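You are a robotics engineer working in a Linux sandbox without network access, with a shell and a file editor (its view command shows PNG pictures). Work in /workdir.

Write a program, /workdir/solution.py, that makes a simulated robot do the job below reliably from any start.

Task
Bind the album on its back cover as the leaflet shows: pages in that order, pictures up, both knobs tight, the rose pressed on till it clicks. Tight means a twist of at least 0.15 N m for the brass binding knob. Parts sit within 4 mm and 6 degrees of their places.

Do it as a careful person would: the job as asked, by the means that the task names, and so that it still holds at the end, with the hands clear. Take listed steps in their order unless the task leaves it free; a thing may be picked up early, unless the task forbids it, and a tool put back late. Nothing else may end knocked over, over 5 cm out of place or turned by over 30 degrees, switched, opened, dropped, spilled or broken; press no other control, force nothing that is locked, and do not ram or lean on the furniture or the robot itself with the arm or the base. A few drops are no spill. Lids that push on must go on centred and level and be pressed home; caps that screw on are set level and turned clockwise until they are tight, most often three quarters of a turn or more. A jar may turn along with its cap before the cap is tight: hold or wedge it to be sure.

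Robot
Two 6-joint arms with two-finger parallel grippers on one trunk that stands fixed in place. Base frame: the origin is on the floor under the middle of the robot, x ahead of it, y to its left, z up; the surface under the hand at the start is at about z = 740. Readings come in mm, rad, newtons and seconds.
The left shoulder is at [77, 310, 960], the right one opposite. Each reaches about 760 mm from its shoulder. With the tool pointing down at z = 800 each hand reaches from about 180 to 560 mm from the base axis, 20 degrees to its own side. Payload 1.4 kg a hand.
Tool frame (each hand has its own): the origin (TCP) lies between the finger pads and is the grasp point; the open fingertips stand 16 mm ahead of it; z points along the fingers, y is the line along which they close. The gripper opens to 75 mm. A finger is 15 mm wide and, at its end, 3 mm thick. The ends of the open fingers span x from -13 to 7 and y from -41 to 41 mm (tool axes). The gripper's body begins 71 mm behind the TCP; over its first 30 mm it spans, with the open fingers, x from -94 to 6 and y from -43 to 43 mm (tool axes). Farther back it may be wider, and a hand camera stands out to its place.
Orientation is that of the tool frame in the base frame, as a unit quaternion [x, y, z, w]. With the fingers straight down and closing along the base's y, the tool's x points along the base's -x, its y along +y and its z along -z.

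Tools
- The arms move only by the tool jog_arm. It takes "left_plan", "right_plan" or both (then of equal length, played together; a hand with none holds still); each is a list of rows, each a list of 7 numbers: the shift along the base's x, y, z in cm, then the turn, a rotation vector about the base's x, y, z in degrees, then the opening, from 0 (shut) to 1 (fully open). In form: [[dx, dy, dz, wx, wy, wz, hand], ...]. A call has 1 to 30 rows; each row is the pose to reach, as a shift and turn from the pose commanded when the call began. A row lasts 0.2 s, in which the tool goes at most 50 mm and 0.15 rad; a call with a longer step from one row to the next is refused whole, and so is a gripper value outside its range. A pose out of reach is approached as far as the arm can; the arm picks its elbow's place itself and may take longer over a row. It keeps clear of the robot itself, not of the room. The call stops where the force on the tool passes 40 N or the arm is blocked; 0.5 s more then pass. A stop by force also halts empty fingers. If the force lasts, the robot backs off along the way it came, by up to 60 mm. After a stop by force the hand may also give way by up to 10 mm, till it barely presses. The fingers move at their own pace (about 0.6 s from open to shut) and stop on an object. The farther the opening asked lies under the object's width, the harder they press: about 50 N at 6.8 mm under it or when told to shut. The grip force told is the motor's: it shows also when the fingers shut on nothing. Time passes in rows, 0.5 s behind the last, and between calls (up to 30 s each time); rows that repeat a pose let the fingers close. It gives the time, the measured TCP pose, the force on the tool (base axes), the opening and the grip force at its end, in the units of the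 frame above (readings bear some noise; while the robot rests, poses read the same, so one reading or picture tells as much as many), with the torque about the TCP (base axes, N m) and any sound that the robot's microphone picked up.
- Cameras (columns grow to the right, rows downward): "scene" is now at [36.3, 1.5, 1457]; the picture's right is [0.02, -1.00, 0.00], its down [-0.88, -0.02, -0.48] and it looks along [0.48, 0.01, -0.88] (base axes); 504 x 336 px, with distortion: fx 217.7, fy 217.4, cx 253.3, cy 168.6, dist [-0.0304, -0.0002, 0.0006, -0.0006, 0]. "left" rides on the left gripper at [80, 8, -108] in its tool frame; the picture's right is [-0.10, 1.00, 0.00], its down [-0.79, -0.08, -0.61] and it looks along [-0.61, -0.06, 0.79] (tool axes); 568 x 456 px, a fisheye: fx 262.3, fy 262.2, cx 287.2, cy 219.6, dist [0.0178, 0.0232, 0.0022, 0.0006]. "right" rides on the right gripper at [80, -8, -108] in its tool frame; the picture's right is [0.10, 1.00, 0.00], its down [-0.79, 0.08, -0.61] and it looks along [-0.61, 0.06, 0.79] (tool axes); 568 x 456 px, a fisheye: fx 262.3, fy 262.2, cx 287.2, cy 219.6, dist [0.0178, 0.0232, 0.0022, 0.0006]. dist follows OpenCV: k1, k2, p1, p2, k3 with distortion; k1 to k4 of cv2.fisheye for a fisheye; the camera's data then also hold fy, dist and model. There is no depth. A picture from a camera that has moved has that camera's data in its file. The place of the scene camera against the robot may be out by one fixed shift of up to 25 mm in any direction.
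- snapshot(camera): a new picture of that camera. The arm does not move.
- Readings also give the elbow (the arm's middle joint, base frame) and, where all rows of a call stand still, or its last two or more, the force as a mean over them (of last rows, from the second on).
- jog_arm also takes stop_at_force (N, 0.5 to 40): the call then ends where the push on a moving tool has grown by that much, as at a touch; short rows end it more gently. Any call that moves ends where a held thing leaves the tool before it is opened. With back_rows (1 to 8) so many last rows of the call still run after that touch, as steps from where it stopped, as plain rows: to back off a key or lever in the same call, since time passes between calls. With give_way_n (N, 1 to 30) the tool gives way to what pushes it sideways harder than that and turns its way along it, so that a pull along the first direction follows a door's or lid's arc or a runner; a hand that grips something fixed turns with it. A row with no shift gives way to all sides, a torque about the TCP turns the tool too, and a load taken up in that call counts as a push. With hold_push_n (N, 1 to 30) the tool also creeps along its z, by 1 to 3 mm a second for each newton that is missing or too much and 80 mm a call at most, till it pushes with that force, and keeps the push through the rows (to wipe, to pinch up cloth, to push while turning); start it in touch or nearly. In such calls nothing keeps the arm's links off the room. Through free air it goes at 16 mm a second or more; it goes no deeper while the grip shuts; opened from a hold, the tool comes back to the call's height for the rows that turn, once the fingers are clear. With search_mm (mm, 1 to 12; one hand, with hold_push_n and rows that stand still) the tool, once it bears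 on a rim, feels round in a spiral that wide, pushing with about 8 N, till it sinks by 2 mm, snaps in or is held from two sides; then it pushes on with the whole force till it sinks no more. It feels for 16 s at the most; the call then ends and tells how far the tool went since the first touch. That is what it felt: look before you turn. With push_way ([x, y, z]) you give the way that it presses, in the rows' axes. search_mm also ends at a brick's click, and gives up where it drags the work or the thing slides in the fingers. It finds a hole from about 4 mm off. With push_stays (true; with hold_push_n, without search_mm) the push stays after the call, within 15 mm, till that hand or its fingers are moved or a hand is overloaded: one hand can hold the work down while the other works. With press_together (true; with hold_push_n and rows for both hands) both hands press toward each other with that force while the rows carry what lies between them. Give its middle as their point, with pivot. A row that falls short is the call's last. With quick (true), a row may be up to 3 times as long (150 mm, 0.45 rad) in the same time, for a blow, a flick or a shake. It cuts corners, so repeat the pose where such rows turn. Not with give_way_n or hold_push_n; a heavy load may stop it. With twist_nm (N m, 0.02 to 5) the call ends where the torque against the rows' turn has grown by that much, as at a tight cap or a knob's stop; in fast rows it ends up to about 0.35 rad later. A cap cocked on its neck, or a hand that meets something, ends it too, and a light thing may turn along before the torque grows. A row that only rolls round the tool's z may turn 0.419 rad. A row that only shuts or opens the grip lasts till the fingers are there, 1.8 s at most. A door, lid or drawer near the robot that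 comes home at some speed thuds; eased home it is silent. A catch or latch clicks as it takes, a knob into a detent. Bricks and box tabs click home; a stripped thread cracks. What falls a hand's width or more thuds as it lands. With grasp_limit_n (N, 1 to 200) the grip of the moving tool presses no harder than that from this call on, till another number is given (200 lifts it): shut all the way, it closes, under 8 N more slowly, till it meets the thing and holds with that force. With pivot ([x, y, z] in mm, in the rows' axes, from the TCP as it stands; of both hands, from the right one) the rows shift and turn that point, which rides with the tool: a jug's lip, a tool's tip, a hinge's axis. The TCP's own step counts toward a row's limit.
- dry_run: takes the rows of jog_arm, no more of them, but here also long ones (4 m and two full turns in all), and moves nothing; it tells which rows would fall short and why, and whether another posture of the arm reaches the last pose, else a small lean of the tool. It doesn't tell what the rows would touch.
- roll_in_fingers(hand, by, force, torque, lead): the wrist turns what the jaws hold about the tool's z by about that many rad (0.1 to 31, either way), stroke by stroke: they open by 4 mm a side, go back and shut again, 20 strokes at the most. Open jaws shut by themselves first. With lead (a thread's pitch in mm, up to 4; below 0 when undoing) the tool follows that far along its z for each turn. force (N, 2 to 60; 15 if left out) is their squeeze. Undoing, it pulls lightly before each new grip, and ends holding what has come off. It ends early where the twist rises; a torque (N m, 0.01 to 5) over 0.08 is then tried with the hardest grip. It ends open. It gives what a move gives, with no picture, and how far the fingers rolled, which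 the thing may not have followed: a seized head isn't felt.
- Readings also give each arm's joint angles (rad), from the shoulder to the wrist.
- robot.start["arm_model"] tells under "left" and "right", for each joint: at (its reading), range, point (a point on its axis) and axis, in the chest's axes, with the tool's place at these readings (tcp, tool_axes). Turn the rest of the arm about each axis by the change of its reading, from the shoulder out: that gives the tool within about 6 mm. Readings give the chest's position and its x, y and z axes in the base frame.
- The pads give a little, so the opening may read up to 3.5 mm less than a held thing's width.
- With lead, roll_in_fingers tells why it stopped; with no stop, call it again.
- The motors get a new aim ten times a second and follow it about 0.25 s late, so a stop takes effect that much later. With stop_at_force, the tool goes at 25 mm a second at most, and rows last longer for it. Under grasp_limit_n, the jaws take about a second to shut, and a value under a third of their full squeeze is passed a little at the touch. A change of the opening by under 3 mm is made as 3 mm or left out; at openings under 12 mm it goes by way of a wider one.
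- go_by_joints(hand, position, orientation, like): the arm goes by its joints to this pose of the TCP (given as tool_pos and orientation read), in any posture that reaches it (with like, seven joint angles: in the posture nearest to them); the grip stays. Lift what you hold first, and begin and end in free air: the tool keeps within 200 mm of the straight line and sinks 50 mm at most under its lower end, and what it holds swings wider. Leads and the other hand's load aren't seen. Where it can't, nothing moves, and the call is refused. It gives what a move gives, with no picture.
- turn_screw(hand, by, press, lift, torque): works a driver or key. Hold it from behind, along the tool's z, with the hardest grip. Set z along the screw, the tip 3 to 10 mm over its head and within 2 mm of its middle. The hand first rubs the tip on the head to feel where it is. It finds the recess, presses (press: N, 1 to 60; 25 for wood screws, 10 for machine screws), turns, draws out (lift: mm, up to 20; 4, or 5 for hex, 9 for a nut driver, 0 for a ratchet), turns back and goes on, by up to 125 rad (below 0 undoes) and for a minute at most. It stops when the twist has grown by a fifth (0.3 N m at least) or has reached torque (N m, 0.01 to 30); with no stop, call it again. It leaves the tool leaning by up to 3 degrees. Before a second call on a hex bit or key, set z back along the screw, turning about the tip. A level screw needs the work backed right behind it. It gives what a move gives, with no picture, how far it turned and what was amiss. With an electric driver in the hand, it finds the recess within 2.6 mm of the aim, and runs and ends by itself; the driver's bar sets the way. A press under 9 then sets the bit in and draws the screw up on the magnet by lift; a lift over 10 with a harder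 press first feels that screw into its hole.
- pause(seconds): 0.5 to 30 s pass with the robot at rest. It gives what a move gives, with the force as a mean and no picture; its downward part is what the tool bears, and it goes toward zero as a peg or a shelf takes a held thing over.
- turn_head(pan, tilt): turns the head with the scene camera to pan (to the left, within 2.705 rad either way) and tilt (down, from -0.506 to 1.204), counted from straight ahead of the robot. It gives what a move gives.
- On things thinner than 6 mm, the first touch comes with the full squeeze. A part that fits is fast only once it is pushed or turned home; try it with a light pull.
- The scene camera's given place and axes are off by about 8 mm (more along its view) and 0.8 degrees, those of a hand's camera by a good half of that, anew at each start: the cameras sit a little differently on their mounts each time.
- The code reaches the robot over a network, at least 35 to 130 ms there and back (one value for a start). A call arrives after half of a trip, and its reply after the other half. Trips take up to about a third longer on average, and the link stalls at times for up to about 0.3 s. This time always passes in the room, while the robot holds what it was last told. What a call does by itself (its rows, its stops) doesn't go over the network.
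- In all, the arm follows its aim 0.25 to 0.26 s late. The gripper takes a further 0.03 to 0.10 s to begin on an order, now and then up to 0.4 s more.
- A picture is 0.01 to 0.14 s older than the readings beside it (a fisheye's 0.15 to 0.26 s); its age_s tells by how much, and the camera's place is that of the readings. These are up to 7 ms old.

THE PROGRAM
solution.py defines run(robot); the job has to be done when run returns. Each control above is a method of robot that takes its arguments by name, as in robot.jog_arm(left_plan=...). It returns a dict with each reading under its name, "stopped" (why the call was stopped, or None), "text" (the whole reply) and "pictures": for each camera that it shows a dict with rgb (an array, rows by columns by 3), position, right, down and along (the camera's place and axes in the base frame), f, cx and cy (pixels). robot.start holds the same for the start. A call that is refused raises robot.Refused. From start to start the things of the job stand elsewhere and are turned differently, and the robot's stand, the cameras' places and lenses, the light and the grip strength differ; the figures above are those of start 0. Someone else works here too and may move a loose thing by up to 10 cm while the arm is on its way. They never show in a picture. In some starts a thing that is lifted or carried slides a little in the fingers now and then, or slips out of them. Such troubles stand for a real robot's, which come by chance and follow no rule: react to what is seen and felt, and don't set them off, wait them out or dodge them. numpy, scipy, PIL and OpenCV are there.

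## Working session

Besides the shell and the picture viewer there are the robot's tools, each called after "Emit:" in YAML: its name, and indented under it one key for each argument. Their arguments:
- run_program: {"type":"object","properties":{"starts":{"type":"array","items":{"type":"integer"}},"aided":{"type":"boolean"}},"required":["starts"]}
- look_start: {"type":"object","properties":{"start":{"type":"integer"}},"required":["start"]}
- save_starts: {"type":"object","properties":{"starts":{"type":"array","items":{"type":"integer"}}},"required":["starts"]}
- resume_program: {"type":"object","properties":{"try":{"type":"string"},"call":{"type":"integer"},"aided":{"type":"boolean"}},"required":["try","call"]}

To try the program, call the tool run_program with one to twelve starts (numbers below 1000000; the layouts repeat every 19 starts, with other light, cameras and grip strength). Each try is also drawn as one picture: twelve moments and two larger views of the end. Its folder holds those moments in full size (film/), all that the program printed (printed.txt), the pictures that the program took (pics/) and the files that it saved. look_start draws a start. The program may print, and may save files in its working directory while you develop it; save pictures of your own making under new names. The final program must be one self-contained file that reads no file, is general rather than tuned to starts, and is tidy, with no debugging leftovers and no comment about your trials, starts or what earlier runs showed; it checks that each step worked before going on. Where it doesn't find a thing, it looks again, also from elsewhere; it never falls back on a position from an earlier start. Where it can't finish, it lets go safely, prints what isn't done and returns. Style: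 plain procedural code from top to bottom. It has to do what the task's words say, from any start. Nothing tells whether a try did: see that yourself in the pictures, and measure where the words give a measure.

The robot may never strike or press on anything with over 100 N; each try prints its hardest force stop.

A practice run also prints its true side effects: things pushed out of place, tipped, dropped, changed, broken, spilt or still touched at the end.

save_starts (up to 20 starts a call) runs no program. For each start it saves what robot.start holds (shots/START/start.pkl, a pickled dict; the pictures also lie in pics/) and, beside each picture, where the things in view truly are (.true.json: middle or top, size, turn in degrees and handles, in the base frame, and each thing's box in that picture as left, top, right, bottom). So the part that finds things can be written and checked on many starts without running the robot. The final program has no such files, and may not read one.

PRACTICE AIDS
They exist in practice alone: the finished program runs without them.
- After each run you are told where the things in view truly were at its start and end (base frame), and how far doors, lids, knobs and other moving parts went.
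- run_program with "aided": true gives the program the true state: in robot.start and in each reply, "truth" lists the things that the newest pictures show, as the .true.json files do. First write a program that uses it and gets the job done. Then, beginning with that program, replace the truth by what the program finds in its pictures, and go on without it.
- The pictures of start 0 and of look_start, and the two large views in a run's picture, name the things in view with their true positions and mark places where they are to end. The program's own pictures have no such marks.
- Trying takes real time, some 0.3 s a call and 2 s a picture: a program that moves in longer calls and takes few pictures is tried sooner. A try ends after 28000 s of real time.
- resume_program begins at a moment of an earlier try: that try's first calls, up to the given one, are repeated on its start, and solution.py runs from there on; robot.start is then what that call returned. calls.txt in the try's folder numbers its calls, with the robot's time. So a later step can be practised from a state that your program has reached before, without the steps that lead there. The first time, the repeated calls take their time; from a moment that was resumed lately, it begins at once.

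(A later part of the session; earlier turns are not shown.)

```bash
cd /workdir && ls -la . src dev && cat build.sh && cat src/a_head.py src/b_arm.py
```

```text
.:
total 112
drwxr-xr-x  9 agent agent  4096 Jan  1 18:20 .
drwxr-xr-x 22 root  root   4096 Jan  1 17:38 ..
drwxr-xr-x  2 agent agent  4096 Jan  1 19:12 __pycache__
-rwxr-xr-x  1 agent agent   169 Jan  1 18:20 build.sh
drwxr-xr-x  3 agent agent  4096 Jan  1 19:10 dev
-rw-r--r--  1 agent agent   480 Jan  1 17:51 lst.py
-rw-r--r--  1 agent agent   837 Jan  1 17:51 lst2.py
drwxr-xr-x  2 agent agent  4096 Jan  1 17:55 pics
drwxr-xr-x 15 agent agent  4096 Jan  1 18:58 runs
drwxr-xr-x 21 agent agent  4096 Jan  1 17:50 shots
-rw-r--r--  1 agent agent 58935 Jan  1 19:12 solution.py
drwxr-xr-x  2 agent agent  4096 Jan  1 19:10 src
drwxr-xr-x  3 agent agent  4096 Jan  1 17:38 start0

dev:
total 101464
drwxr-xr-x 3 agent agent     4096 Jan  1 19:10 .
drwxr-xr-x 9 agent agent     4096 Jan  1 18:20 ..
drwxr-xr-x 2 agent agent     4096 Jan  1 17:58 __pycache__
-rw-r--r-- 1 agent agent     2283 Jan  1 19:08 data.py
-rw-r--r-- 1 agent agent     1395 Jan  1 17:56 geo.py
-rw-r--r-- 1 agent agent     5220 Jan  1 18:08 grid.py
-rw-r--r-- 1 agent agent     1666 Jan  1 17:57 kin.py
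-rw-r--r-- 1 agent agent     1970 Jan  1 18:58 main_settle.py
-rw-r--r-- 1 agent agent     1578 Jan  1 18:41 main_survey.py
-rw-r--r-- 1 agent agent 26964215 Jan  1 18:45 pics_007_start0.pkl
-rw-r--r-- 1 agent agent 24890138 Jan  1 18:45 pics_007_start12.pkl
-rw-r--r-- 1 agent agent 24890141 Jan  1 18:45 pics_007_start18.pkl
-rw-r--r-- 1 agent agent 26964215 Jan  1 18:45 pics_007_start5.pkl
-rw-r--r-- 1 agent agent     1432 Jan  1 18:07 plot.py
-rw-r--r-- 1 agent agent    35883 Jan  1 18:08 reg16.pkl
-rw-r--r-- 1 agent agent      924 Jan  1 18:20 replay.py
-rw-r--r-- 1 agent agent      719 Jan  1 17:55 sheet.py
-rw-r--r-- 1 agent agent      620 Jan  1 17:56 t1.py
-rw-r--r-- 1 agent agent     1243 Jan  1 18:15 t10.py
-rw-r--r-- 1 agent agent     2065 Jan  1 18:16 t11.py
-rw-r--r-- 1 agent agent     3533 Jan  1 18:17 t12.py
-rw-r--r-- 1 agent agent     1148 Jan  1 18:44 t13.py
-rw-r--r-- 1 agent agent      601 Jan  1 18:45 t14.py
-rw-r--r-- 1 agent agent      892 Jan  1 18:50 t15.py
-rw-r--r-- 1 agent agent      810 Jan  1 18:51 t16.py
-rw-r--r-- 1 agent agent      905 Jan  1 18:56 t17.py
-rw-r--r-- 1 agent agent     1440 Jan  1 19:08 t18.py
-rw-r--r-- 1 agent agent      473 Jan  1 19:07 t19.py
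-rw-r--r-- 1 agent agent      686 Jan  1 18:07 t2.py
-rw-r--r-- 1 agent agent     1056 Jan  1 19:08 t20.py
-rw-r--r-- 1 agent agent     1263 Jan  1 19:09 t21.py
-rw-r--r-- 1 agent agent     2196 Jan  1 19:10 t22.py
-rw-r--r-- 1 agent agent     1183 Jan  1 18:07 t3.py
-rw-r--r-- 1 agent agent      799 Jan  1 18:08 t4.py
-rw-r--r-- 1 agent agent     2265 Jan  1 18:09 t5.py
-rw-r--r-- 1 agent agent     1578 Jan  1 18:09 t6.py
-rw-r--r-- 1 agent agent      243 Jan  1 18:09 t7.py
-rw-r--r-- 1 agent agent     1620 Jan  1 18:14 t8.py
-rw-r--r-- 1 agent agent     1478 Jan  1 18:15 t9.py

src:
total 84
drwxr-xr-x 2 agent agent  4096 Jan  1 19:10 .
drwxr-xr-x 9 agent agent  4096 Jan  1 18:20 ..
-rw-r--r-- 1 agent agent  4359 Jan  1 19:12 a_head.py
-rw-r--r-- 1 agent agent  8280 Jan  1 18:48 b_arm.py
-rw-r--r-- 1 agent agent 14855 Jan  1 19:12 c_cam.py
-rw-r--r-- 1 agent agent  4143 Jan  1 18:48 d_setup.py
-rw-r--r-- 1 agent agent  1405 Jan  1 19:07 dev.py
-rw-r--r-- 1 agent agent 16748 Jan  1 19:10 e_parts.py
-rw-r--r-- 1 agent agent  7175 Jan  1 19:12 f_plan.py
#!/bin/bash
# ./build.sh MAIN  -> dev build with logging
cd /workdir; cat src/[a-y]_*.py ${1:-src/z_main.py} src/dev.py > solution.py; python3 -m py_compile solution.py
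"""Bind the board album: thread pages and spacer rings on the posts, screw on the knobs, press on the rose.

Lengths are in mm. A pose is a 4x4 matrix. The hand cameras are located on the grid of the project board,
so all things are measured in one frame that does not depend on the arms' readings.
"""
import cv2
import numpy as np
from scipy.spatial.transform import Rotation

SIDE = {"left": 1, "right": -1}
JOINTS = [0, 1, 3, 4, 5, 6]
OPENING = 75.0
TABLE_Z = 740.0
BOARD_Z = 748.0
BOARD_HALF = np.array([170.0, 420.0])
BOARD_FROM_JIG = np.array([-45.0, 0.0])
LABEL_AT, LABEL_HALF = np.array([-152.0, -368.0]), np.array([11.0, 44.0])
GRID = 20.0
TRAVEL_Z = 836.0
NEAREST_X = 150.0
LEAFLET_SLOPE = 0.45
UP = np.array([0.0, 0.0, 1.0])
# Outline of a finger as its camera sees it: tool x, thickness outward from the pad, tool z.
FINGER = np.array([[9.7, 14, -35], [8.8, 6.3, -13.7], [6.9, 2.8, 16], [6.9, 0, 16], [-6.1, 0, 16], [-40.8, 0, -35]])

# Points on the shut fingers, and on the gripper's body and camera, in the tool frame.
FINGER_POINTS = np.array([[x, side * y, z] for z, thick, xs in ((16, 3, (-6, 0, 7)), (8, 4, (-11, 7)), (0, 5, (-17, -4, 8)),
                                                               (-15, 7, (-27, -9, 9)), (-35, 14, (-41, -15, 10)))
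                          for x in xs for y in (0.1, thick) for side in (-1, 1)])
BULK_POINTS = np.array([[x, y, -71.0] for x in (-94, -60, -27, 6) for y in (-45, 0, 45)]
                       + [[x, y, z] for x, z in ((58, -100), (80, -98), (100, -112)) for y in (-25, 0, 25)])
GRIP_STYLES = np.array([[pitch, lift] for pitch in (-30, -20, -10, 0, 5, 10, 15, 20, 25, 30, 35, 40) for lift in (0, 2.5)])
RELAY_COST = 6.0

JIG_HALF = np.array([68.0, 91.0])
COVER_HALF = np.array([57.5, 80.0])
COVER_SLAB = 4.0
HOLES = np.array([[32.0, 63.0], [-32.0, 63.0]])
POST_RADIUS, TIP_RADIUS, POST_TOP = 3.0, 2.3, 49.0
PLAQUE_AT = np.array([0.0, -25.0])
PLAQUE_HALF = np.array([30.0, 25.0])
BLOSSOM, BLOSSOM_Z = (16.5, 8.0), 14.0
# A part's pose has its origin in the middle of its underside. tint is its colour against the board's.
PAGE = dict(count=1, half=np.array([54.0, 76.0]), slab=3.0, plaque=11.0, height=11.0, hole=4.0, grip_z=4.5, room=22)
PARTS = {
    "red page": dict(PAGE, tint=(0.8, -0.07)),
    "teal page": dict(PAGE, tint=(-0.58, 0.0)),
    "yellow page": dict(PAGE, tint=(0.25, -0.9)),
    "front cover": dict(PAGE, half=COVER_HALF, slab=4.0, plaque=12.0, height=18.0, hole=3.5, grip_z=5.5, tint=(0.29, 0.42)),
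    "ring": dict(count=6, radius=9.0, height=8.0, hole=3.5, grip_z=1.5, room=14, rights_from=45),
    "knob": dict(count=2, radius=12.0, height=12.0, rim=(11.5, 0.0, 10.6), grip_z=2.5, room=16, rights_from=45),
    "rose": dict(count=1, radius=17.5, height=20.0, rim=(17.3, 11.0, 15.0), grip_z=5.0, room=20, rights_from=10),
}

arms = {}
world = dict(loose=[], placed=[])


# ---------------------------------------------------------------- poses

def pose(place, yaw=0.0):
    T = np.eye(4)
    T[:3, :3] = Rotation.from_euler("z", yaw, degrees=True).as_matrix()
    T[:3, 3] = place
    return T


def hand_pose(place, yaw, pitch=0.0):
    """Fingers down, leaning by pitch so that they point away from the camera's side."""
    T = pose(place, yaw)
    T[:3, :3] = T[:3, :3] @ Rotation.from_euler("y", 180 - pitch, degrees=True).as_matrix()
    return T


def nudge(T, step):
    """Shift a pose by step[:3] and turn it about its own origin by the rotation vector step[3:]."""
    N = T.copy()
    N[:3, 3] += step[:3]
    if len(step) == 6:
        N[:3, :3] = Rotation.from_rotvec(step[3:]).as_matrix() @ T[:3, :3]
    return N


def gap(T, T0):
    """The step that nudges T0 to T."""
    return np.r_[T[:3, 3] - T0[:3, 3], Rotation.from_matrix(T[:3, :3] @ T0[:3, :3].T).as_rotvec()]


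def apply(T, points):
    return np.asarray(points, float) @ T[:3, :3].T + T[:3, 3]


def inverse(T):
    return np.linalg.inv(T)


def frame(axes, place):
    u, _, vt = np.linalg.svd(np.array(axes, float).T)
    T = np.eye(4)
    T[:3, :3] = u @ vt
    T[:3, 3] = place
    return T


def length(v):
    return np.linalg.norm(v, axis=-1)


def wrap(angle, period=360.0):
    return (angle + period / 2) % period - period / 2


def yaw_of(T):
    return np.degrees(np.arctan2(T[1, 0], T[0, 0]))


def tilt_of(T):
    return np.degrees(np.arccos(np.clip(T[2, 2], -1, 1)))


# ---------------------------------------------------------------- arm model

def set_up_arm(start, hand):
    model = start["arm_model"][hand]
    chest = np.array(start["chest position"], float)
    axes = np.array(model["axis"])[JOINTS]
    arm = dict(hand=hand, at=np.array(model["at"])[JOINTS], limits=np.array(model["range"])[JOINTS],
               points=np.array(model["point"])[JOINTS] + chest, axes=axes / length(axes)[:, None],
               home=frame(model["tool_axes"], model["tcp"] + chest), opening=OPENING,
               samples=[], errors=np.zeros(19), doubt=np.diag(ERROR_PRIOR ** 2), local=None)
    arm["told_mount"] = arm["mount"] = told_mount(hand)
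    measure_links(arm)
    arms[hand] = arm
    note_readings(start)
    arm["command"] = arm["read"]


def told_mount(hand):
    place = np.array([80.0, 8 * SIDE[hand], -108])
    along = np.array([0, 0, -4.0]) - place
    along /= length(along)
    right = np.array([place[1], -place[0], 0]) / -length(place[:2])
    return frame([right, np.cross(along, right), along], place)


def note_readings(reply):
    for hand, arm in arms.items():
        T = np.eye(4)
        T[:3, :3] = Rotation.from_quat(reply[hand + "_orientation"]).as_matrix()
        T[:3, 3] = reply[hand + "_tool_pos"]
        arm.update(read=T, q=np.array(reply[hand + "_joint angles"])[JOINTS], width=reply[hand + "_gripper_width"],
                   force=np.array(reply.get(hand + "_mean force", reply[hand + "_force"])),
                   moment=np.array(reply[hand + "_moment"]))


def kinematics(arm, q):
    """Tool pose, Jacobian and joint places at joint angles q."""
    R, t = np.eye(3), np.zeros(3)
    axes, places = np.empty((6, 3)), np.empty((6, 3))
    turns = Rotation.from_rotvec(arm["axes"] * (q - arm["at"])[:, None]).as_matrix()
    for j, (axis, point, turn) in enumerate(zip(arm["axes"], arm["points"], turns)):
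        axes[j], places[j] = R @ axis, R @ point + t
        t = t + R @ (point - turn @ point)
        R = R @ turn
    T = np.eye(4)
    T[:3, :3], T[:3, 3] = R, t
    T = T @ arm["home"]
    return T, np.vstack([np.cross(axes, T[:3, 3] - places).T, axes.T]), places


def measure_links(arm):
    """The arm's links in its own plane, as complex numbers, with the arm pointing ahead and the tool down."""
    q = arm["at"] * [0, 1, 1, 1, 0, 0] + [0, 0, 0, 0, np.pi / 2, 0]
    T, jacobian, _ = kinematics(arm, q)
    q[3] += np.arctan2(T[0, 2], -T[2, 2]) * np.sign(jacobian[4, 3])
    T, jacobian, places = kinematics(arm, q)
    wrist = np.r_[places[5, :2], places[4, 2]]
    flat = np.vstack([places[:4], wrist])[:, [0, 2]] @ [1, 1j]
    arm.update(square_q=q, square=T[:3, :3], wrist=apply(inverse(T), wrist), shoulder=flat[1] - flat[0].real,
               links=np.diff(flat[1:]), signs=np.sign(jacobian[[5, 4, 4, 4, 3, 5], range(6)]))


def solve_joints(arm, T):
    """Joint angles that put the tool at a pose, or at each of a stack of poses; NaN where it is out of reach."""
    poses = np.reshape(T, (-1, 4, 4))
    wrist = poses[:, :3, :3] @ arm["wrist"] + poses[:, :3, 3]
    out = (wrist[:, :2] - arm["points"][0, :2]) @ [1, 1j]
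    facing = Rotation.from_rotvec(-np.angle(out)[:, None] * UP)
    pitch, lean, roll = (facing * Rotation.from_matrix(poses[:, :3, :3] @ arm["square"].T)).as_euler("YXZ").T
    upper, fore, drop = arm["links"]
    span = np.abs(out) + 1j * wrist[:, 2] - drop * np.exp(-1j * pitch) - arm["shoulder"]
    cosine = (np.abs(span) ** 2 - abs(upper) ** 2 - abs(fore) ** 2) / (2 * abs(upper) * abs(fore))
    elbow = np.arccos(np.clip(cosine, -1, 1)) + np.angle(fore / upper)
    shoulder = np.angle((upper + fore * np.exp(-1j * elbow)) / span)
    turns = np.stack([np.angle(out), shoulder, elbow, pitch - shoulder - elbow, lean, roll], 1)
    q = arm["square_q"] + turns * arm["signs"]
    q[(np.abs(cosine) > 1) | np.any((q < arm["limits"][:, 0]) | (q > arm["limits"][:, 1]), 1)] = np.nan
    return q.reshape(*np.shape(T)[:-2], 6)


# Joint offsets, sag of four joints under gravity, place of the base, and what is left of the camera's mounting.
ERROR_PRIOR = np.r_[np.radians([1.5, 1, 1, 4, 4, 4]), 0.02, 0.02, 0.05, 0.05, 8, 8, 4, 1, 1, 1, np.radians([0.4] * 3)]
ERROR_NOISE = np.r_[0.8, 0.8, 0.8, np.radians([0.2] * 3)]


def error_terms(arm, q):
    """How each error of the arm moves the true tool away from where it is read."""
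    T, jacobian, places = kinematics(arm, q)
    lever = np.cross(jacobian[3:].T, apply(T, [-44, 0, -130]) - places)[:, 2] / 1000
    return np.hstack([jacobian, (jacobian * lever)[:, 1:5], np.eye(6)[:, :3], np.kron(np.eye(2), T[:3, :3])])


def reading_error(arm, q):
    error = error_terms(arm, q) @ arm["errors"]
    if arm["local"] is not None:
        near_q, rest = arm["local"]
        error = error + rest * np.exp(-np.sum((q - near_q) ** 2) / 0.3)
    return error


def true_tool(arm):
    return nudge(arm["read"], reading_error(arm, arm["q"]))


def command_for(arm, T):
    """The pose to command so that the true tool stands at T, or None where that is out of reach."""
    command = T
    for _ in range(4):
        q = solve_joints(arm, command)
        if np.isnan(q[0]):
            return None
        last, command = command, nudge(T, -reading_error(arm, q))
    return last


def learn_errors(arm):
    """Fit the arm's errors to all camera poses measured so far."""
    information, pull = np.diag(ERROR_PRIOR ** -2), 0
    to_tool = inverse(arm["mount"])
    for q, terms, read, camera in arm["samples"]:
        error = gap(camera @ to_tool, read)
        weighted = terms.T / ERROR_NOISE ** 2
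        information, pull = information + weighted @ terms, pull + weighted @ error
    arm["doubt"] = np.linalg.inv(information)
    arm["errors"] = arm["doubt"] @ pull
    arm["local"] = q, error - terms @ arm["errors"]


# ---------------------------------------------------------------- moving

def send(robot, arm, commands, opening=None, **options):
    """Play commanded poses. Returns the reply and whether they were played to the end."""
    if opening is not None:
        arm["opening"] = float(np.clip(opening, 0, OPENING))
    for first in range(0, len(commands), 30):
        part = commands[first:first + 30]
        steps = [gap(T, arm["command"]) for T in part]
        rows = [[float(v) for v in (*(s[:3] / 10), *np.degrees(s[3:]), arm["opening"] / OPENING)] for s in steps]
        reply = robot.jog_arm(**{arm["hand"] + "_plan": rows}, **options)
        note_readings(reply)
        if reply["stopped"] or "out of reach" in reply["text"]:
            arm["command"] = arm["read"]
            return reply, False
        arm["command"] = part[-1]
    return reply, True


def fill_rows(start, poses, stride=45.0):
    """Put poses in between, so that no row is too long."""
    rows = []
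    for T in poses:
        step = gap(T, start)
        count = int(max(length(step[:3]) / stride, length(step[3:]) / 0.14)) + 1
        rows += [nudge(start, step * k / count) for k in range(1, count + 1)]
        start = T
    return rows


def swing(arm, T0, T1):
    """Poses from T0 to T1 along the joints, no lower than the line between the ends."""
    q0, q1 = solve_joints(arm, np.array([T0, T1]))
    q0 = arm["q"] if np.isnan(q0[0]) else q0
    count = int(max(length(gap(T1, T0)[:3]) / 36, np.abs(q1 - q0).max() / 0.11)) + 1
    poses = []
    for share in np.arange(1, count) / count:
        T = kinematics(arm, q0 + share * (q1 - q0))[0]
        T[2, 3] = max(T[2, 3], T0[2, 3] + share * (T1[2, 3] - T0[2, 3]))
        poses.append(T)
    return poses + [T1]


def rocking(arm, T, point):
    """A small turn about a point of the tool that works every joint free of its friction."""
    jacobian = kinematics(arm, solve_joints(arm, T))[1]
    twists = np.vstack([np.cross(np.eye(3), T[:3, 3] - apply(T, point)).T, np.eye(3)])
    rates = np.linalg.solve(jacobian, twists)
    wanted = np.array([0.011, 0.017, 0.02, 0.02, 0.018, 0.018])
    out = np.r_[T[:2, 3] - arm["points"][0, :2], 0]
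    out /= length(out)
    turns = [a * out + b * np.cross(UP, out) + c * UP
             for a in (-0.035, -0.025, 0.025, 0.035) for b in (0.03, 0.045) for c in (-0.02, 0, 0.02)]
    return twists @ max(turns, key=lambda w: np.minimum(np.abs(rates @ w) / wanted, 1).sum() - 10 * length(w))
```

```bash
cd /workdir && cat src/c_cam.py src/d_setup.py src/dev.py
```

```text
# ---------------------------------------------------------------- cameras

def project(pic, points, camera=None):
    camera = pic["pose"] if camera is None else camera
    p = (np.asarray(points, float) - camera[:3, 3]) @ camera[:3, :3]
    k = pic["dist"]
    if pic["model"] == "fisheye":
        radius = np.hypot(p[..., 0], p[..., 1]) + 1e-9
        angle = np.arctan2(radius, p[..., 2])
        a2 = angle ** 2
        scale = angle * (1 + a2 * (k[0] + a2 * (k[1] + a2 * (k[2] + a2 * k[3])))) / radius
        x, y = p[..., 0] * scale, p[..., 1] * scale
    else:
        depth = np.maximum(p[..., 2], 1e-3)
        a, b = p[..., 0] / depth, p[..., 1] / depth
        r2 = np.minimum(a * a + b * b, 4)
        scale = 1 + r2 * (k[0] + r2 * (k[1] + r2 * k[4]))
        x = a * scale + 2 * k[2] * a * b + k[3] * (r2 + 2 * a * a)
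        y = b * scale + k[2] * (r2 + 2 * b * b) + 2 * k[3] * a * b
    return np.stack([pic["f"] * x + pic["cx"], pic["fy"] * y + pic["cy"]], -1)


def fisheye_rays(pic):
    rows, columns = pic["rgb"].shape[:2]
    x, y = np.meshgrid((np.arange(columns) - pic["cx"]) / pic["f"], (np.arange(rows) - pic["cy"]) / pic["fy"])
    radius = np.hypot(x, y) + 1e-9
    table = np.linspace(0, 1.6, 2000)
    angle = np.interp(radius, table * np.polyval([*pic["dist"][::-1], 1], table ** 2), table)
    return np.stack([x / radius * np.sin(angle), y / radius * np.sin(angle), np.cos(angle)], -1)


def on_plane(camera, rays, z):
    ways = rays @ camera[:3, :3].T
    return camera[:3, 3] + ways * ((z - camera[2, 3]) / np.minimum(ways[..., 2], -1e-3))[..., None]


def blur(image, sigma):
    return cv2.GaussianBlur(image, (0, 0), sigma)


def sample(image, pixels, smooth=False):
    pixels = pixels.astype(np.float32)
    return cv2.remap(image, pixels[..., 0], pixels[..., 1], cv2.INTER_CUBIC if smooth else cv2.INTER_LINEAR)


def plane_points(low, high, z, step):
    """A raster on a level plane; its rows run along x, its columns along y."""
    x, y = np.meshgrid(*map(np.arange, low[:2], high[:2], np.ones(2) * step), indexing="ij")
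    return np.stack([x, y, np.full(x.shape, z)], -1)


def take_picture(robot, camera):
    pic = dict(robot.snapshot(camera=camera)["pictures"][camera], camera=camera)
    pic["pose"] = frame([pic["right"], pic["down"], pic["along"]], pic["position"])
    pic["colour"] = pic["rgb"].astype(np.float32)
    pic["grey"] = pic["colour"] @ np.array([0.3, 0.55, 0.15], np.float32)
    return pic


def tint_of(colour):
    """Red over green and blue over green, as logarithms: this hardly changes in a shadow."""
    return np.log((np.maximum(colour[..., [0, 2]], 0) + 4) / (np.maximum(colour[..., 1:2], 0) + 4))


def gripper_mask(pic, arm):
    """The pixels that the gripper leaves free."""
    free = np.ones(pic["grey"].shape, np.uint8)
    shapes = [np.array([[x, y, z] for x in (-94, 6) for y in (-48, 48) for z in (-71, -101)], float)]
    for side in (-1, 1):
        outline = np.vstack([FINGER, [[10, 27, -71], [-66, 0, -71], [10, 0, -71]]])
        outline[:, 1] = side * (arm["width"] / 2 + outline[:, 1])
        shapes += [outline[1:6], outline[[0, 1, 5, 6, 7, 8]]]
    for shape in shapes:
        hull = cv2.convexHull(np.round(project(pic, shape, arm["mount"])).astype(np.int32))
        cv2.fillConvexPoly(free, hull, 0)
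    free[int(project(pic, [6, 0, -71], arm["mount"])[1]):] = 0
    free &= arm["rays"][..., 2] > 0.47
    return cv2.erode(free, np.ones((5, 5)), borderValue=0) > 0


def find_edges(image, pixels, normals, reach, way=None):
    """For each point the strongest step in the image along its normal: offset in pixels, and height."""
    offsets = np.arange(-reach - 1, reach + 1.1, 0.5)
    profile = sample(image, pixels[:, None] + offsets[None, :, None] * normals[:, None], True)
    steps = (profile[:, 2:] - profile[:, :-2]).reshape(len(pixels), len(offsets) - 2, -1)
    steps = length(steps) if way is None else np.einsum("nkc,nc->nk", steps, way)
    offsets = offsets[1:-1]
    peaks = (steps[:, 1:-1] >= steps[:, :-2]) & (steps[:, 1:-1] > steps[:, 2:])
    merit = np.where(peaks, steps[:, 1:-1] * np.exp(-0.5 * (offsets[1:-1] / reach) ** 2), 0)
    n, k = np.arange(len(pixels)), merit.argmax(1) + 1
    a, b, c = steps[n, k - 1], steps[n, k], steps[n, k + 1]
    fine = np.clip((a - c) / np.minimum(2 * (a - 2 * b + c), -1e-9), -0.5, 0.5)
    return offsets[k] + 0.5 * fine, np.where(merit.max(1) > 0, b, 0)


def outline_pixels(pic, points, outward, tangents, camera=None):
    """Where outline points show in the picture, and the outward normal there."""
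    pixels = project(pic, points, camera)
    along = project(pic, points + 0.1 * tangents, camera) - pixels
    normals = np.stack([along[:, 1], -along[:, 0]], 1) / length(along)[:, None]
    side = np.sum(normals * (project(pic, points + 0.1 * outward, camera) - pixels), 1)
    return pixels, normals * np.where(side < 0, -1, 1)[:, None]


def robust_step(jacobian, offsets, weights, prior, away, scale):
    """Least squares with little weight for outliers; away is how far the estimate is from its prior."""
    step = np.zeros(jacobian.shape[1])
    for spread in scale * np.array([4, 2, 1.4, 1, 1]):
        w = weights / (1 + ((offsets - jacobian @ step) / spread) ** 2) ** 2 / scale ** 2
        step = np.linalg.solve(jacobian.T @ (jacobian * w[:, None]) + prior, jacobian.T @ (w * offsets) - prior @ away)
    return step


def calibrate_mount(arm, pics):
    """Find where the camera sits on its hand from the outline of the open fingers."""
    points, outward, tangents = [], [], []
    for side in (-1, 1):
        corners = FINGER * [1, side, 1] + [0, side * OPENING / 2, 0]
        for a, b, count, out in zip(corners, corners[1:], (8, 10, 3, 4, 14), (side, side, 0, -side, -side)):
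            shares = np.linspace(0.15, 0.85, count) if count > 3 else np.full(count, 0.5)
            points += [a + (b - a) * s for s in shares]
            tangents += [b - a] * count
            outward += [[0, out, 0] if out else [1, 0, 0]] * count
    points, outward, tangents = np.array(points), np.array(outward, float), np.array(tangents)
    pic, told = pics[0], arm["told_mount"]
    grey = np.mean([p["grey"] for p in pics], 0)
    _, normals = outline_pixels(pic, points, outward, tangents, told)
    shifts = np.stack(np.meshgrid(np.arange(-9, 9.1, 0.6), np.arange(-9, 9.1, 0.6), np.arange(-18, 18.1, 1.2)), -1)
    shifts = shifts.reshape(-1, 3) @ told[:3, :3].T
    pixels = project(pic, points - shifts[:, None], told)
    level = np.log(blur(grey, 1) + 10)
    contrast = sample(level, pixels + 1.5 * normals) - sample(level, pixels - 1.5 * normals)
    mount = nudge(told, shifts[np.clip(contrast, -0.1, 0.5).sum(1).argmax()])
    prior = np.diag(np.r_[[10.0] * 3, np.radians([0.15] * 3)] ** -2)
    for reach in (4, 3, 2, 2):
        pixels, normals = outline_pixels(pic, points, outward, tangents, mount)
        offsets, heights = find_edges(blur(grey, 0.6), pixels, normals, reach, np.ones((len(points), 1)))
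        jacobian = np.stack([np.sum((project(pic, points, nudge(mount, d)) - pixels) * normals, 1) / 1e-4
                             for d in np.eye(6) * 1e-4], 1)
        mount = nudge(mount, robust_step(jacobian, offsets, heights > 2.5, prior, gap(mount, told), 0.5))
    arm["mount"] = mount
    return np.mean((np.abs(offsets) < 1) & (heights > 2.5)) > 0.6


# ---------------------------------------------------------------- locating a hand camera on the board's grid

def board_pixels(pic, arm, camera):
    """The pixels that show bare board. Also notes the board's tint in the picture."""
    spots = on_plane(camera, arm["rays"], BOARD_Z)
    inside = np.all(np.abs(spots[..., :2] - world["board"]) < BOARD_HALF, -1) & pic["free"]
    near = length(spots - camera[:3, 3]) < 2.4 * (camera[2, 3] - BOARD_Z)
    tint, light = tint_of(blur(pic["colour"], 1.5)), blur(pic["grey"], 3)
    expected = arm.get("tint", np.array([-0.05, -0.05]))
    like = inside & (length(tint - expected) < (0.12 if "tint" in arm else 0.4))
    pic["tint"] = expected
    if like.sum() < 500:
        return like & False
    counts, xs, ys = np.histogram2d(*tint[like].T, bins=80, range=[[-0.8, 0.8]] * 2, weights=light[like] ** 2)
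    i, j = np.unravel_index(blur(counts, 1).argmax(), counts.shape)
    pic["tint"] = np.median(tint[like & (length(tint - [xs[i] + 0.01, ys[j] + 0.01]) < 0.08)], 0)
    bare = inside & near & (length(tint - pic["tint"]) < 0.11)
    bare &= np.hypot(*np.gradient(np.log(blur(pic["grey"], 1.3) + 4))) < 0.035
    if bare.any():
        bare &= light > 0.4 * np.percentile(light[bare], 70)
    bare = cv2.morphologyEx(bare.astype(np.uint8), cv2.MORPH_CLOSE, np.ones((3, 3)))
    return cv2.erode(bare, np.ones((7, 7))) > 0


def line_image(pic, bare, sigma):
    """Thin bright lines on the bare board, and the noise in that image."""
    mask = bare.astype(np.float32)
    fine, wide = (blur(pic["grey"] * mask, s) / (blur(mask, s) + 1e-3) for s in (sigma, 2.5 * sigma))
    lines = (fine - wide) * mask
    noise = 1.48 * np.median(np.abs(lines[bare])) + 1e-3
    return np.clip(lines, -4 * noise, 4 * noise).astype(np.float32), noise


def search_grid_attitude(pic, arm, camera, bare, span):
    """The tilt, turn and height of the camera that make the grid square and of the right size."""
    lines, _ = line_image(pic, bare, 1.0)
    spots = on_plane(camera, arm["rays"][bare], BOARD_Z)
    middle = np.average(spots, 0, length(spots - camera[:3, 3]) ** -4)
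    raster = plane_points(middle - 128, middle + 127.5, BOARD_Z, 1.0)
    window = np.exp(-0.5 * (length(raster - middle) / 75) ** 2).astype(np.float32)
    turns, scales = np.meshgrid(np.radians(np.arange(-span, span + 0.1, 0.4)), np.arange(0.87, 1.15, 0.007))

    def squareness(tilt_x, tilt_y):
        tilted = nudge(camera, np.radians([0, 0, 0, tilt_x, tilt_y, 0]))
        image = cv2.copyMakeBorder(sample(lines, project(pic, raster, tilted)) * window, 0, 256, 0, 256, 0)
        spectrum = np.fft.fftshift(length(cv2.dft(image, flags=cv2.DFT_COMPLEX_OUTPUT)))
        score = sum(sample(spectrum, 256 + (512 * order / GRID / scales)[..., None] * np.dstack([np.sin(a), np.cos(a)]))
                    for order in (2, 3, 4) for a in (turns, turns + np.pi / 2))
        best = np.unravel_index(score.argmax(), score.shape)
        return score[best], tilt_x, tilt_y, turns[best], scales[best]

    tilts = np.arange(-span, span + 0.1, 2)
    best = max(squareness(a, b) for a in tilts for b in tilts)
    for step in (1, 0.5):
        best = max(squareness(best[1] + a * step, best[2] + b * step) for a in (-1, 0, 1) for b in (-1, 0, 1))
    _, tilt_x, tilt_y, turn, scale = best
    camera = nudge(camera, np.radians([0, 0, 0, tilt_x, tilt_y, 0]))
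    return nudge(camera, np.array([0, 0, (camera[2, 3] - BOARD_Z) * (1 / scale - 1), 0, 0, -turn]))


def fit_grid(pic, arm, camera, bare, prior):
    """Refine the camera's pose on the grid lines. Returns it and how far the lines stand out of the noise."""
    corner = world["board"] - BOARD_HALF
    rays = arm["rays"][bare]
    light = blur(pic["grey"], 3)[bare]
    spots = on_plane(camera, rays, BOARD_Z)
    votes = line_image(pic, bare, 1.0)[0][bare] * length(spots - camera[:3, 3]) ** -2
    for axis in (0, 1):
        phase = np.bincount(((spots[:, axis] - corner[axis]) * 4 // 1).astype(int) % 80, votes, 80)
        phase = np.convolve(np.tile(phase, 3), np.hanning(13), "same")[80:160]
        camera = nudge(camera, -np.eye(3)[axis] * wrap((phase.argmax() + 0.5) / 4, GRID))
    first = camera
    for sigma, rounds in ((2.2, 3), (1.4, 3), (0.9, 5)):
        lines, noise = line_image(pic, bare, sigma)
        lines, noise = lines[bare], noise * 3.5 * sigma
        narrow, wide = np.hypot(sigma, 0.9), np.hypot(2.5 * sigma, 0.9)
        for _ in range(rounds):
            spots = on_plane(camera, rays, BOARD_Z)
            sight = spots - camera[:3, 3]
            model, jacobian = 0, 0
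            for axis in (0, 1):
                normal = np.eye(3)[axis] - np.outer(sight[:, axis] / sight[:, 2], UP)
                zoom = pic["f"] / length(sight) / length(normal)
                off = wrap(spots[:, axis] - corner[axis], GRID) * zoom
                a, b = (np.exp(-0.5 * (off / s) ** 2) / s for s in (narrow, wide))
                model = model + light * zoom * (a - b)
                slope = light * zoom ** 2 * off * (b / wide ** 2 - a / narrow ** 2)
                jacobian = jacobian + slope[:, None] * np.hstack([normal, np.cross(sight, normal)])
            gain = model @ lines / (model @ model)
            if gain <= 0:
                return camera, 0.0
            jacobian = jacobian * gain / noise
            camera = nudge(camera, np.linalg.solve(jacobian.T @ jacobian + prior, jacobian.T @ (lines - gain * model)
                                                   / noise - prior @ gap(camera, first)))
    return camera, gain * length(model) / noise


# Lightness at half weight and two colour differences, so that a part's edge outweighs its shadow's.
EDGE_CHANNELS = np.array([[1 / 6, 1, 0], [1 / 6, -1, -1], [1 / 6, 0, 1]], np.float32)
GRID_PRIOR = np.diag(np.r_[3, 3, 2, np.radians([0.6] * 3)] ** -2)


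def hand_picture(robot, arm):
    pic = take_picture(robot, arm["hand"])
    if "rays" not in arm:
        arm["rays"] = fisheye_rays(pic)
    pic.update(read=pic["pose"] @ inverse(arm["told_mount"]), q=arm["q"], free=gripper_mask(pic, arm))
    pic["read"][:3, 3] = arm["read"][:3, 3]
    pic["edges"] = blur(np.sqrt(pic["colour"] + 2), 0.6) @ EDGE_CHANNELS
    pic["pose"] = nudge(pic["read"], reading_error(arm, arm["q"])) @ arm["mount"]
    return pic


def keep_sample(arm, pic):
    arm["samples"].append((pic["q"], error_terms(arm, pic["q"]), pic["read"], pic["pose"]))
    arm["tint"] = pic["tint"]
    learn_errors(arm)


def look(robot, arm):
    """A picture of a hand's camera with its true pose. "located" tells whether the grid confirmed that pose."""
    pic = hand_picture(robot, arm)
    expected = pic["pose"]
    terms = error_terms(arm, arm["q"])
    doubt = np.sqrt(np.diag(terms @ arm["doubt"] @ terms.T) + ERROR_NOISE ** 2)
    bare = board_pixels(pic, arm, expected)
    pic["located"], pic["score"] = False, 0
    if bare.sum() > 2500:
        starts = [lambda: expected, lambda: search_grid_attitude(pic, arm, expected, bare, 2)]
        for start in starts[::-1] if doubt[3:].max() > 0.008 else starts:
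            camera, score = fit_grid(pic, arm, start(), bare, GRID_PRIOR)
            change = np.abs(gap(camera, expected))
            pic["score"] = score
            if score > 10 and np.all(change < np.r_[6, 6, 6, [0.025] * 3] + 2 * doubt):
                pic.update(pose=camera, located=True)
                keep_sample(arm, pic)
                break
    pic["tool"] = pic["pose"] @ inverse(arm["mount"])
    return pic


# ---------------------------------------------------------------- getting to know the place

def bearing_to(arm, place):
    out = np.asarray(place)[:2] - arm["points"][0, :2]
    return np.degrees(np.arctan2(out[1], out[0]))


def travel(robot, arm, T, opening=None, clear=TRAVEL_Z):
    """Rise to the height clear, swing across and sink to the true pose T. Returns whether it got there."""
    start, end = arm["command"], command_for(arm, T)
    if end is None:
        return False
    ends = [nudge(T_end, UP * max(0, clear - T_end[2, 3])) for T_end in (start, end)]
    ends = [T_end if np.isnan(solve_joints(arm, high)[0]) else high for high, T_end in zip(ends, (start, end))]
    return send(robot, arm, fill_rows(start, [ends[0]] + swing(arm, *ends) + [end, end]), opening)[1]


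def park(robot, arm):
    side = SIDE[arm["hand"]]
    return travel(robot, arm, hand_pose([270, 430 * side, 960], 20 * side), OPENING)


def back_cover_match(pic, middle, reach, step):
    """The place near middle that looks most like the dark back cover in its four light brackets."""
    half = np.array([80.0, 102.0])
    raster = plane_points(middle - reach - half, middle + reach + half, BOARD_Z + 4, step)
    pixels = project(pic, raster)
    image = np.log(sample(pic["grey"], pixels) + 10)
    x, y = np.abs(plane_points(-half, half + step / 2, 0, step)[..., :2]).transpose(2, 0, 1)
    template = np.where((x < 57.5) & (y < 80), -1.0, np.where((x > 33) & (x < 68) & (y > 56) & (y < 91), 0.3, 0))
    if "free" in pic:
        seen = sample(pic["free"].astype(np.float32), pixels) > 0.99
        image = np.where(seen, image, np.median(image[seen]) - 0.4)
    score = cv2.matchTemplate(image.astype(np.float32), template.astype(np.float32), cv2.TM_CCOEFF_NORMED)
    i, j = np.unravel_index(score.argmax(), score.shape)
    return raster[i, j, :2] + half, score[i, j]


def find_back_cover(robot):
    for pan, tilt in ((0.15, 1.0), (-0.2, 0.9), (0.5, 0.9)):
        robot.turn_head(pan=pan, tilt=tilt)
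        place, score = back_cover_match(take_picture(robot, "scene"), np.array([480.0, 50.0]), np.array([200, 400]), 2.5)
        if score > 0.6:
            world["jig"], world["board"] = place, place + BOARD_FROM_JIG
            return True
    return False


def view_pose(arm, place, turn, height, back):
    """A pose that looks at place with the hand turned from its bearing; the fingers stay behind the place."""
    yaw = bearing_to(arm, place) + turn
    ahead = np.array([np.cos(np.radians(yaw)), np.sin(np.radians(yaw))])
    for pitch in (0, 10, 20, 30, 40):
        spot = np.asarray(place)[:2] + ahead * (back - 2.5 * pitch)
        T = hand_pose([*spot, height], yaw, pitch)
        q = solve_joints(arm, T)
        if q[2] > 0.6 and q[3] < 1.48:
            return T
    return None


def calibrate(robot, arm):
    """Look at the back cover from several sides, to tie the arm's readings and its camera to the board."""
    pics = []
    for turn in (0, 45, -45, 20, -20, 65, -65):
        T = view_pose(arm, world["jig"], turn, 900, 30)
        if T is None or not travel(robot, arm, T, OPENING):
            continue
        pic = hand_picture(robot, arm)
        bare = board_pixels(pic, arm, pic["pose"])
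        if bare.sum() < 5000:
            continue
        pic["pose"] = search_grid_attitude(pic, arm, pic["pose"], bare, 4 if pics else 8)
        place, match = back_cover_match(pic, world["jig"], 60, 1.0)
        if match < 0.6:
            continue
        if not any(other["samples"] for other in arms.values()):
            world["jig"], world["board"] = place, place + BOARD_FROM_JIG
        pic["pose"] = nudge(pic["pose"], np.r_[world["jig"] - place, 0])
        bare = board_pixels(pic, arm, pic["pose"])
        pic["pose"], score = fit_grid(pic, arm, pic["pose"], bare, GRID_PRIOR / 10)
        trace("calibrate", arm["hand"], turn, match, score)
        if score < 10:
            continue
        pic["located"] = True
        pics.append(pic)
        mounted = calibrate_mount(arm, pics)
        keep_sample(arm, pic)
        if len(pics) >= 3 and mounted:
            return pics
    return None


# ---- development only
import pickle, time
np.set_printoptions(precision=2, suppress=True, linewidth=220)
LOG = []
LAST = {}
VERBOSE = 1
def trace(*a, level=1):
    if level > VERBOSE: return
    print('[%d %.0fs]' % (len(LOG), LAST.get('t', 0)), *[round(float(x), 2) if isinstance(x, (float, np.floating)) else x for x in a], flush=True)
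class Logged:
    def __init__(self, robot):
        self.r = robot; self.start = robot.start; self.Refused = robot.Refused; LAST.update(robot.start)
    def __getattr__(self, name):
        def call(**k):
            try: r = getattr(self.r, name)(**k)
            except self.r.Refused as e:
                LOG.append((name, k, 'refused ' + str(e))); trace('REFUSED', name, e); raise
            LOG.append((name, k, r)); LAST.update(r)
            if r.get('stopped'): trace('STOPPED', r['stopped'])
            for ln in r['text'].split('\n'):
                if name != 'dry_run' and any(w in ln for w in ('out of reach', 'sound', 'heard', 'micro')): trace('TEXT', ln[:200])
            return r
        return call
def truth(name):
    return [t for t in LAST.get('truth', []) if name in t['name']]
_run = run
def run(robot):
    t0 = time.process_time()
    try: _run(Logged(robot))
    finally:
        trace('cpu', time.process_time() - t0)
        if not getattr(robot, 'is_replay', False) is True: pickle.dump((robot.start, LOG), open('log.pkl', 'wb'))
```

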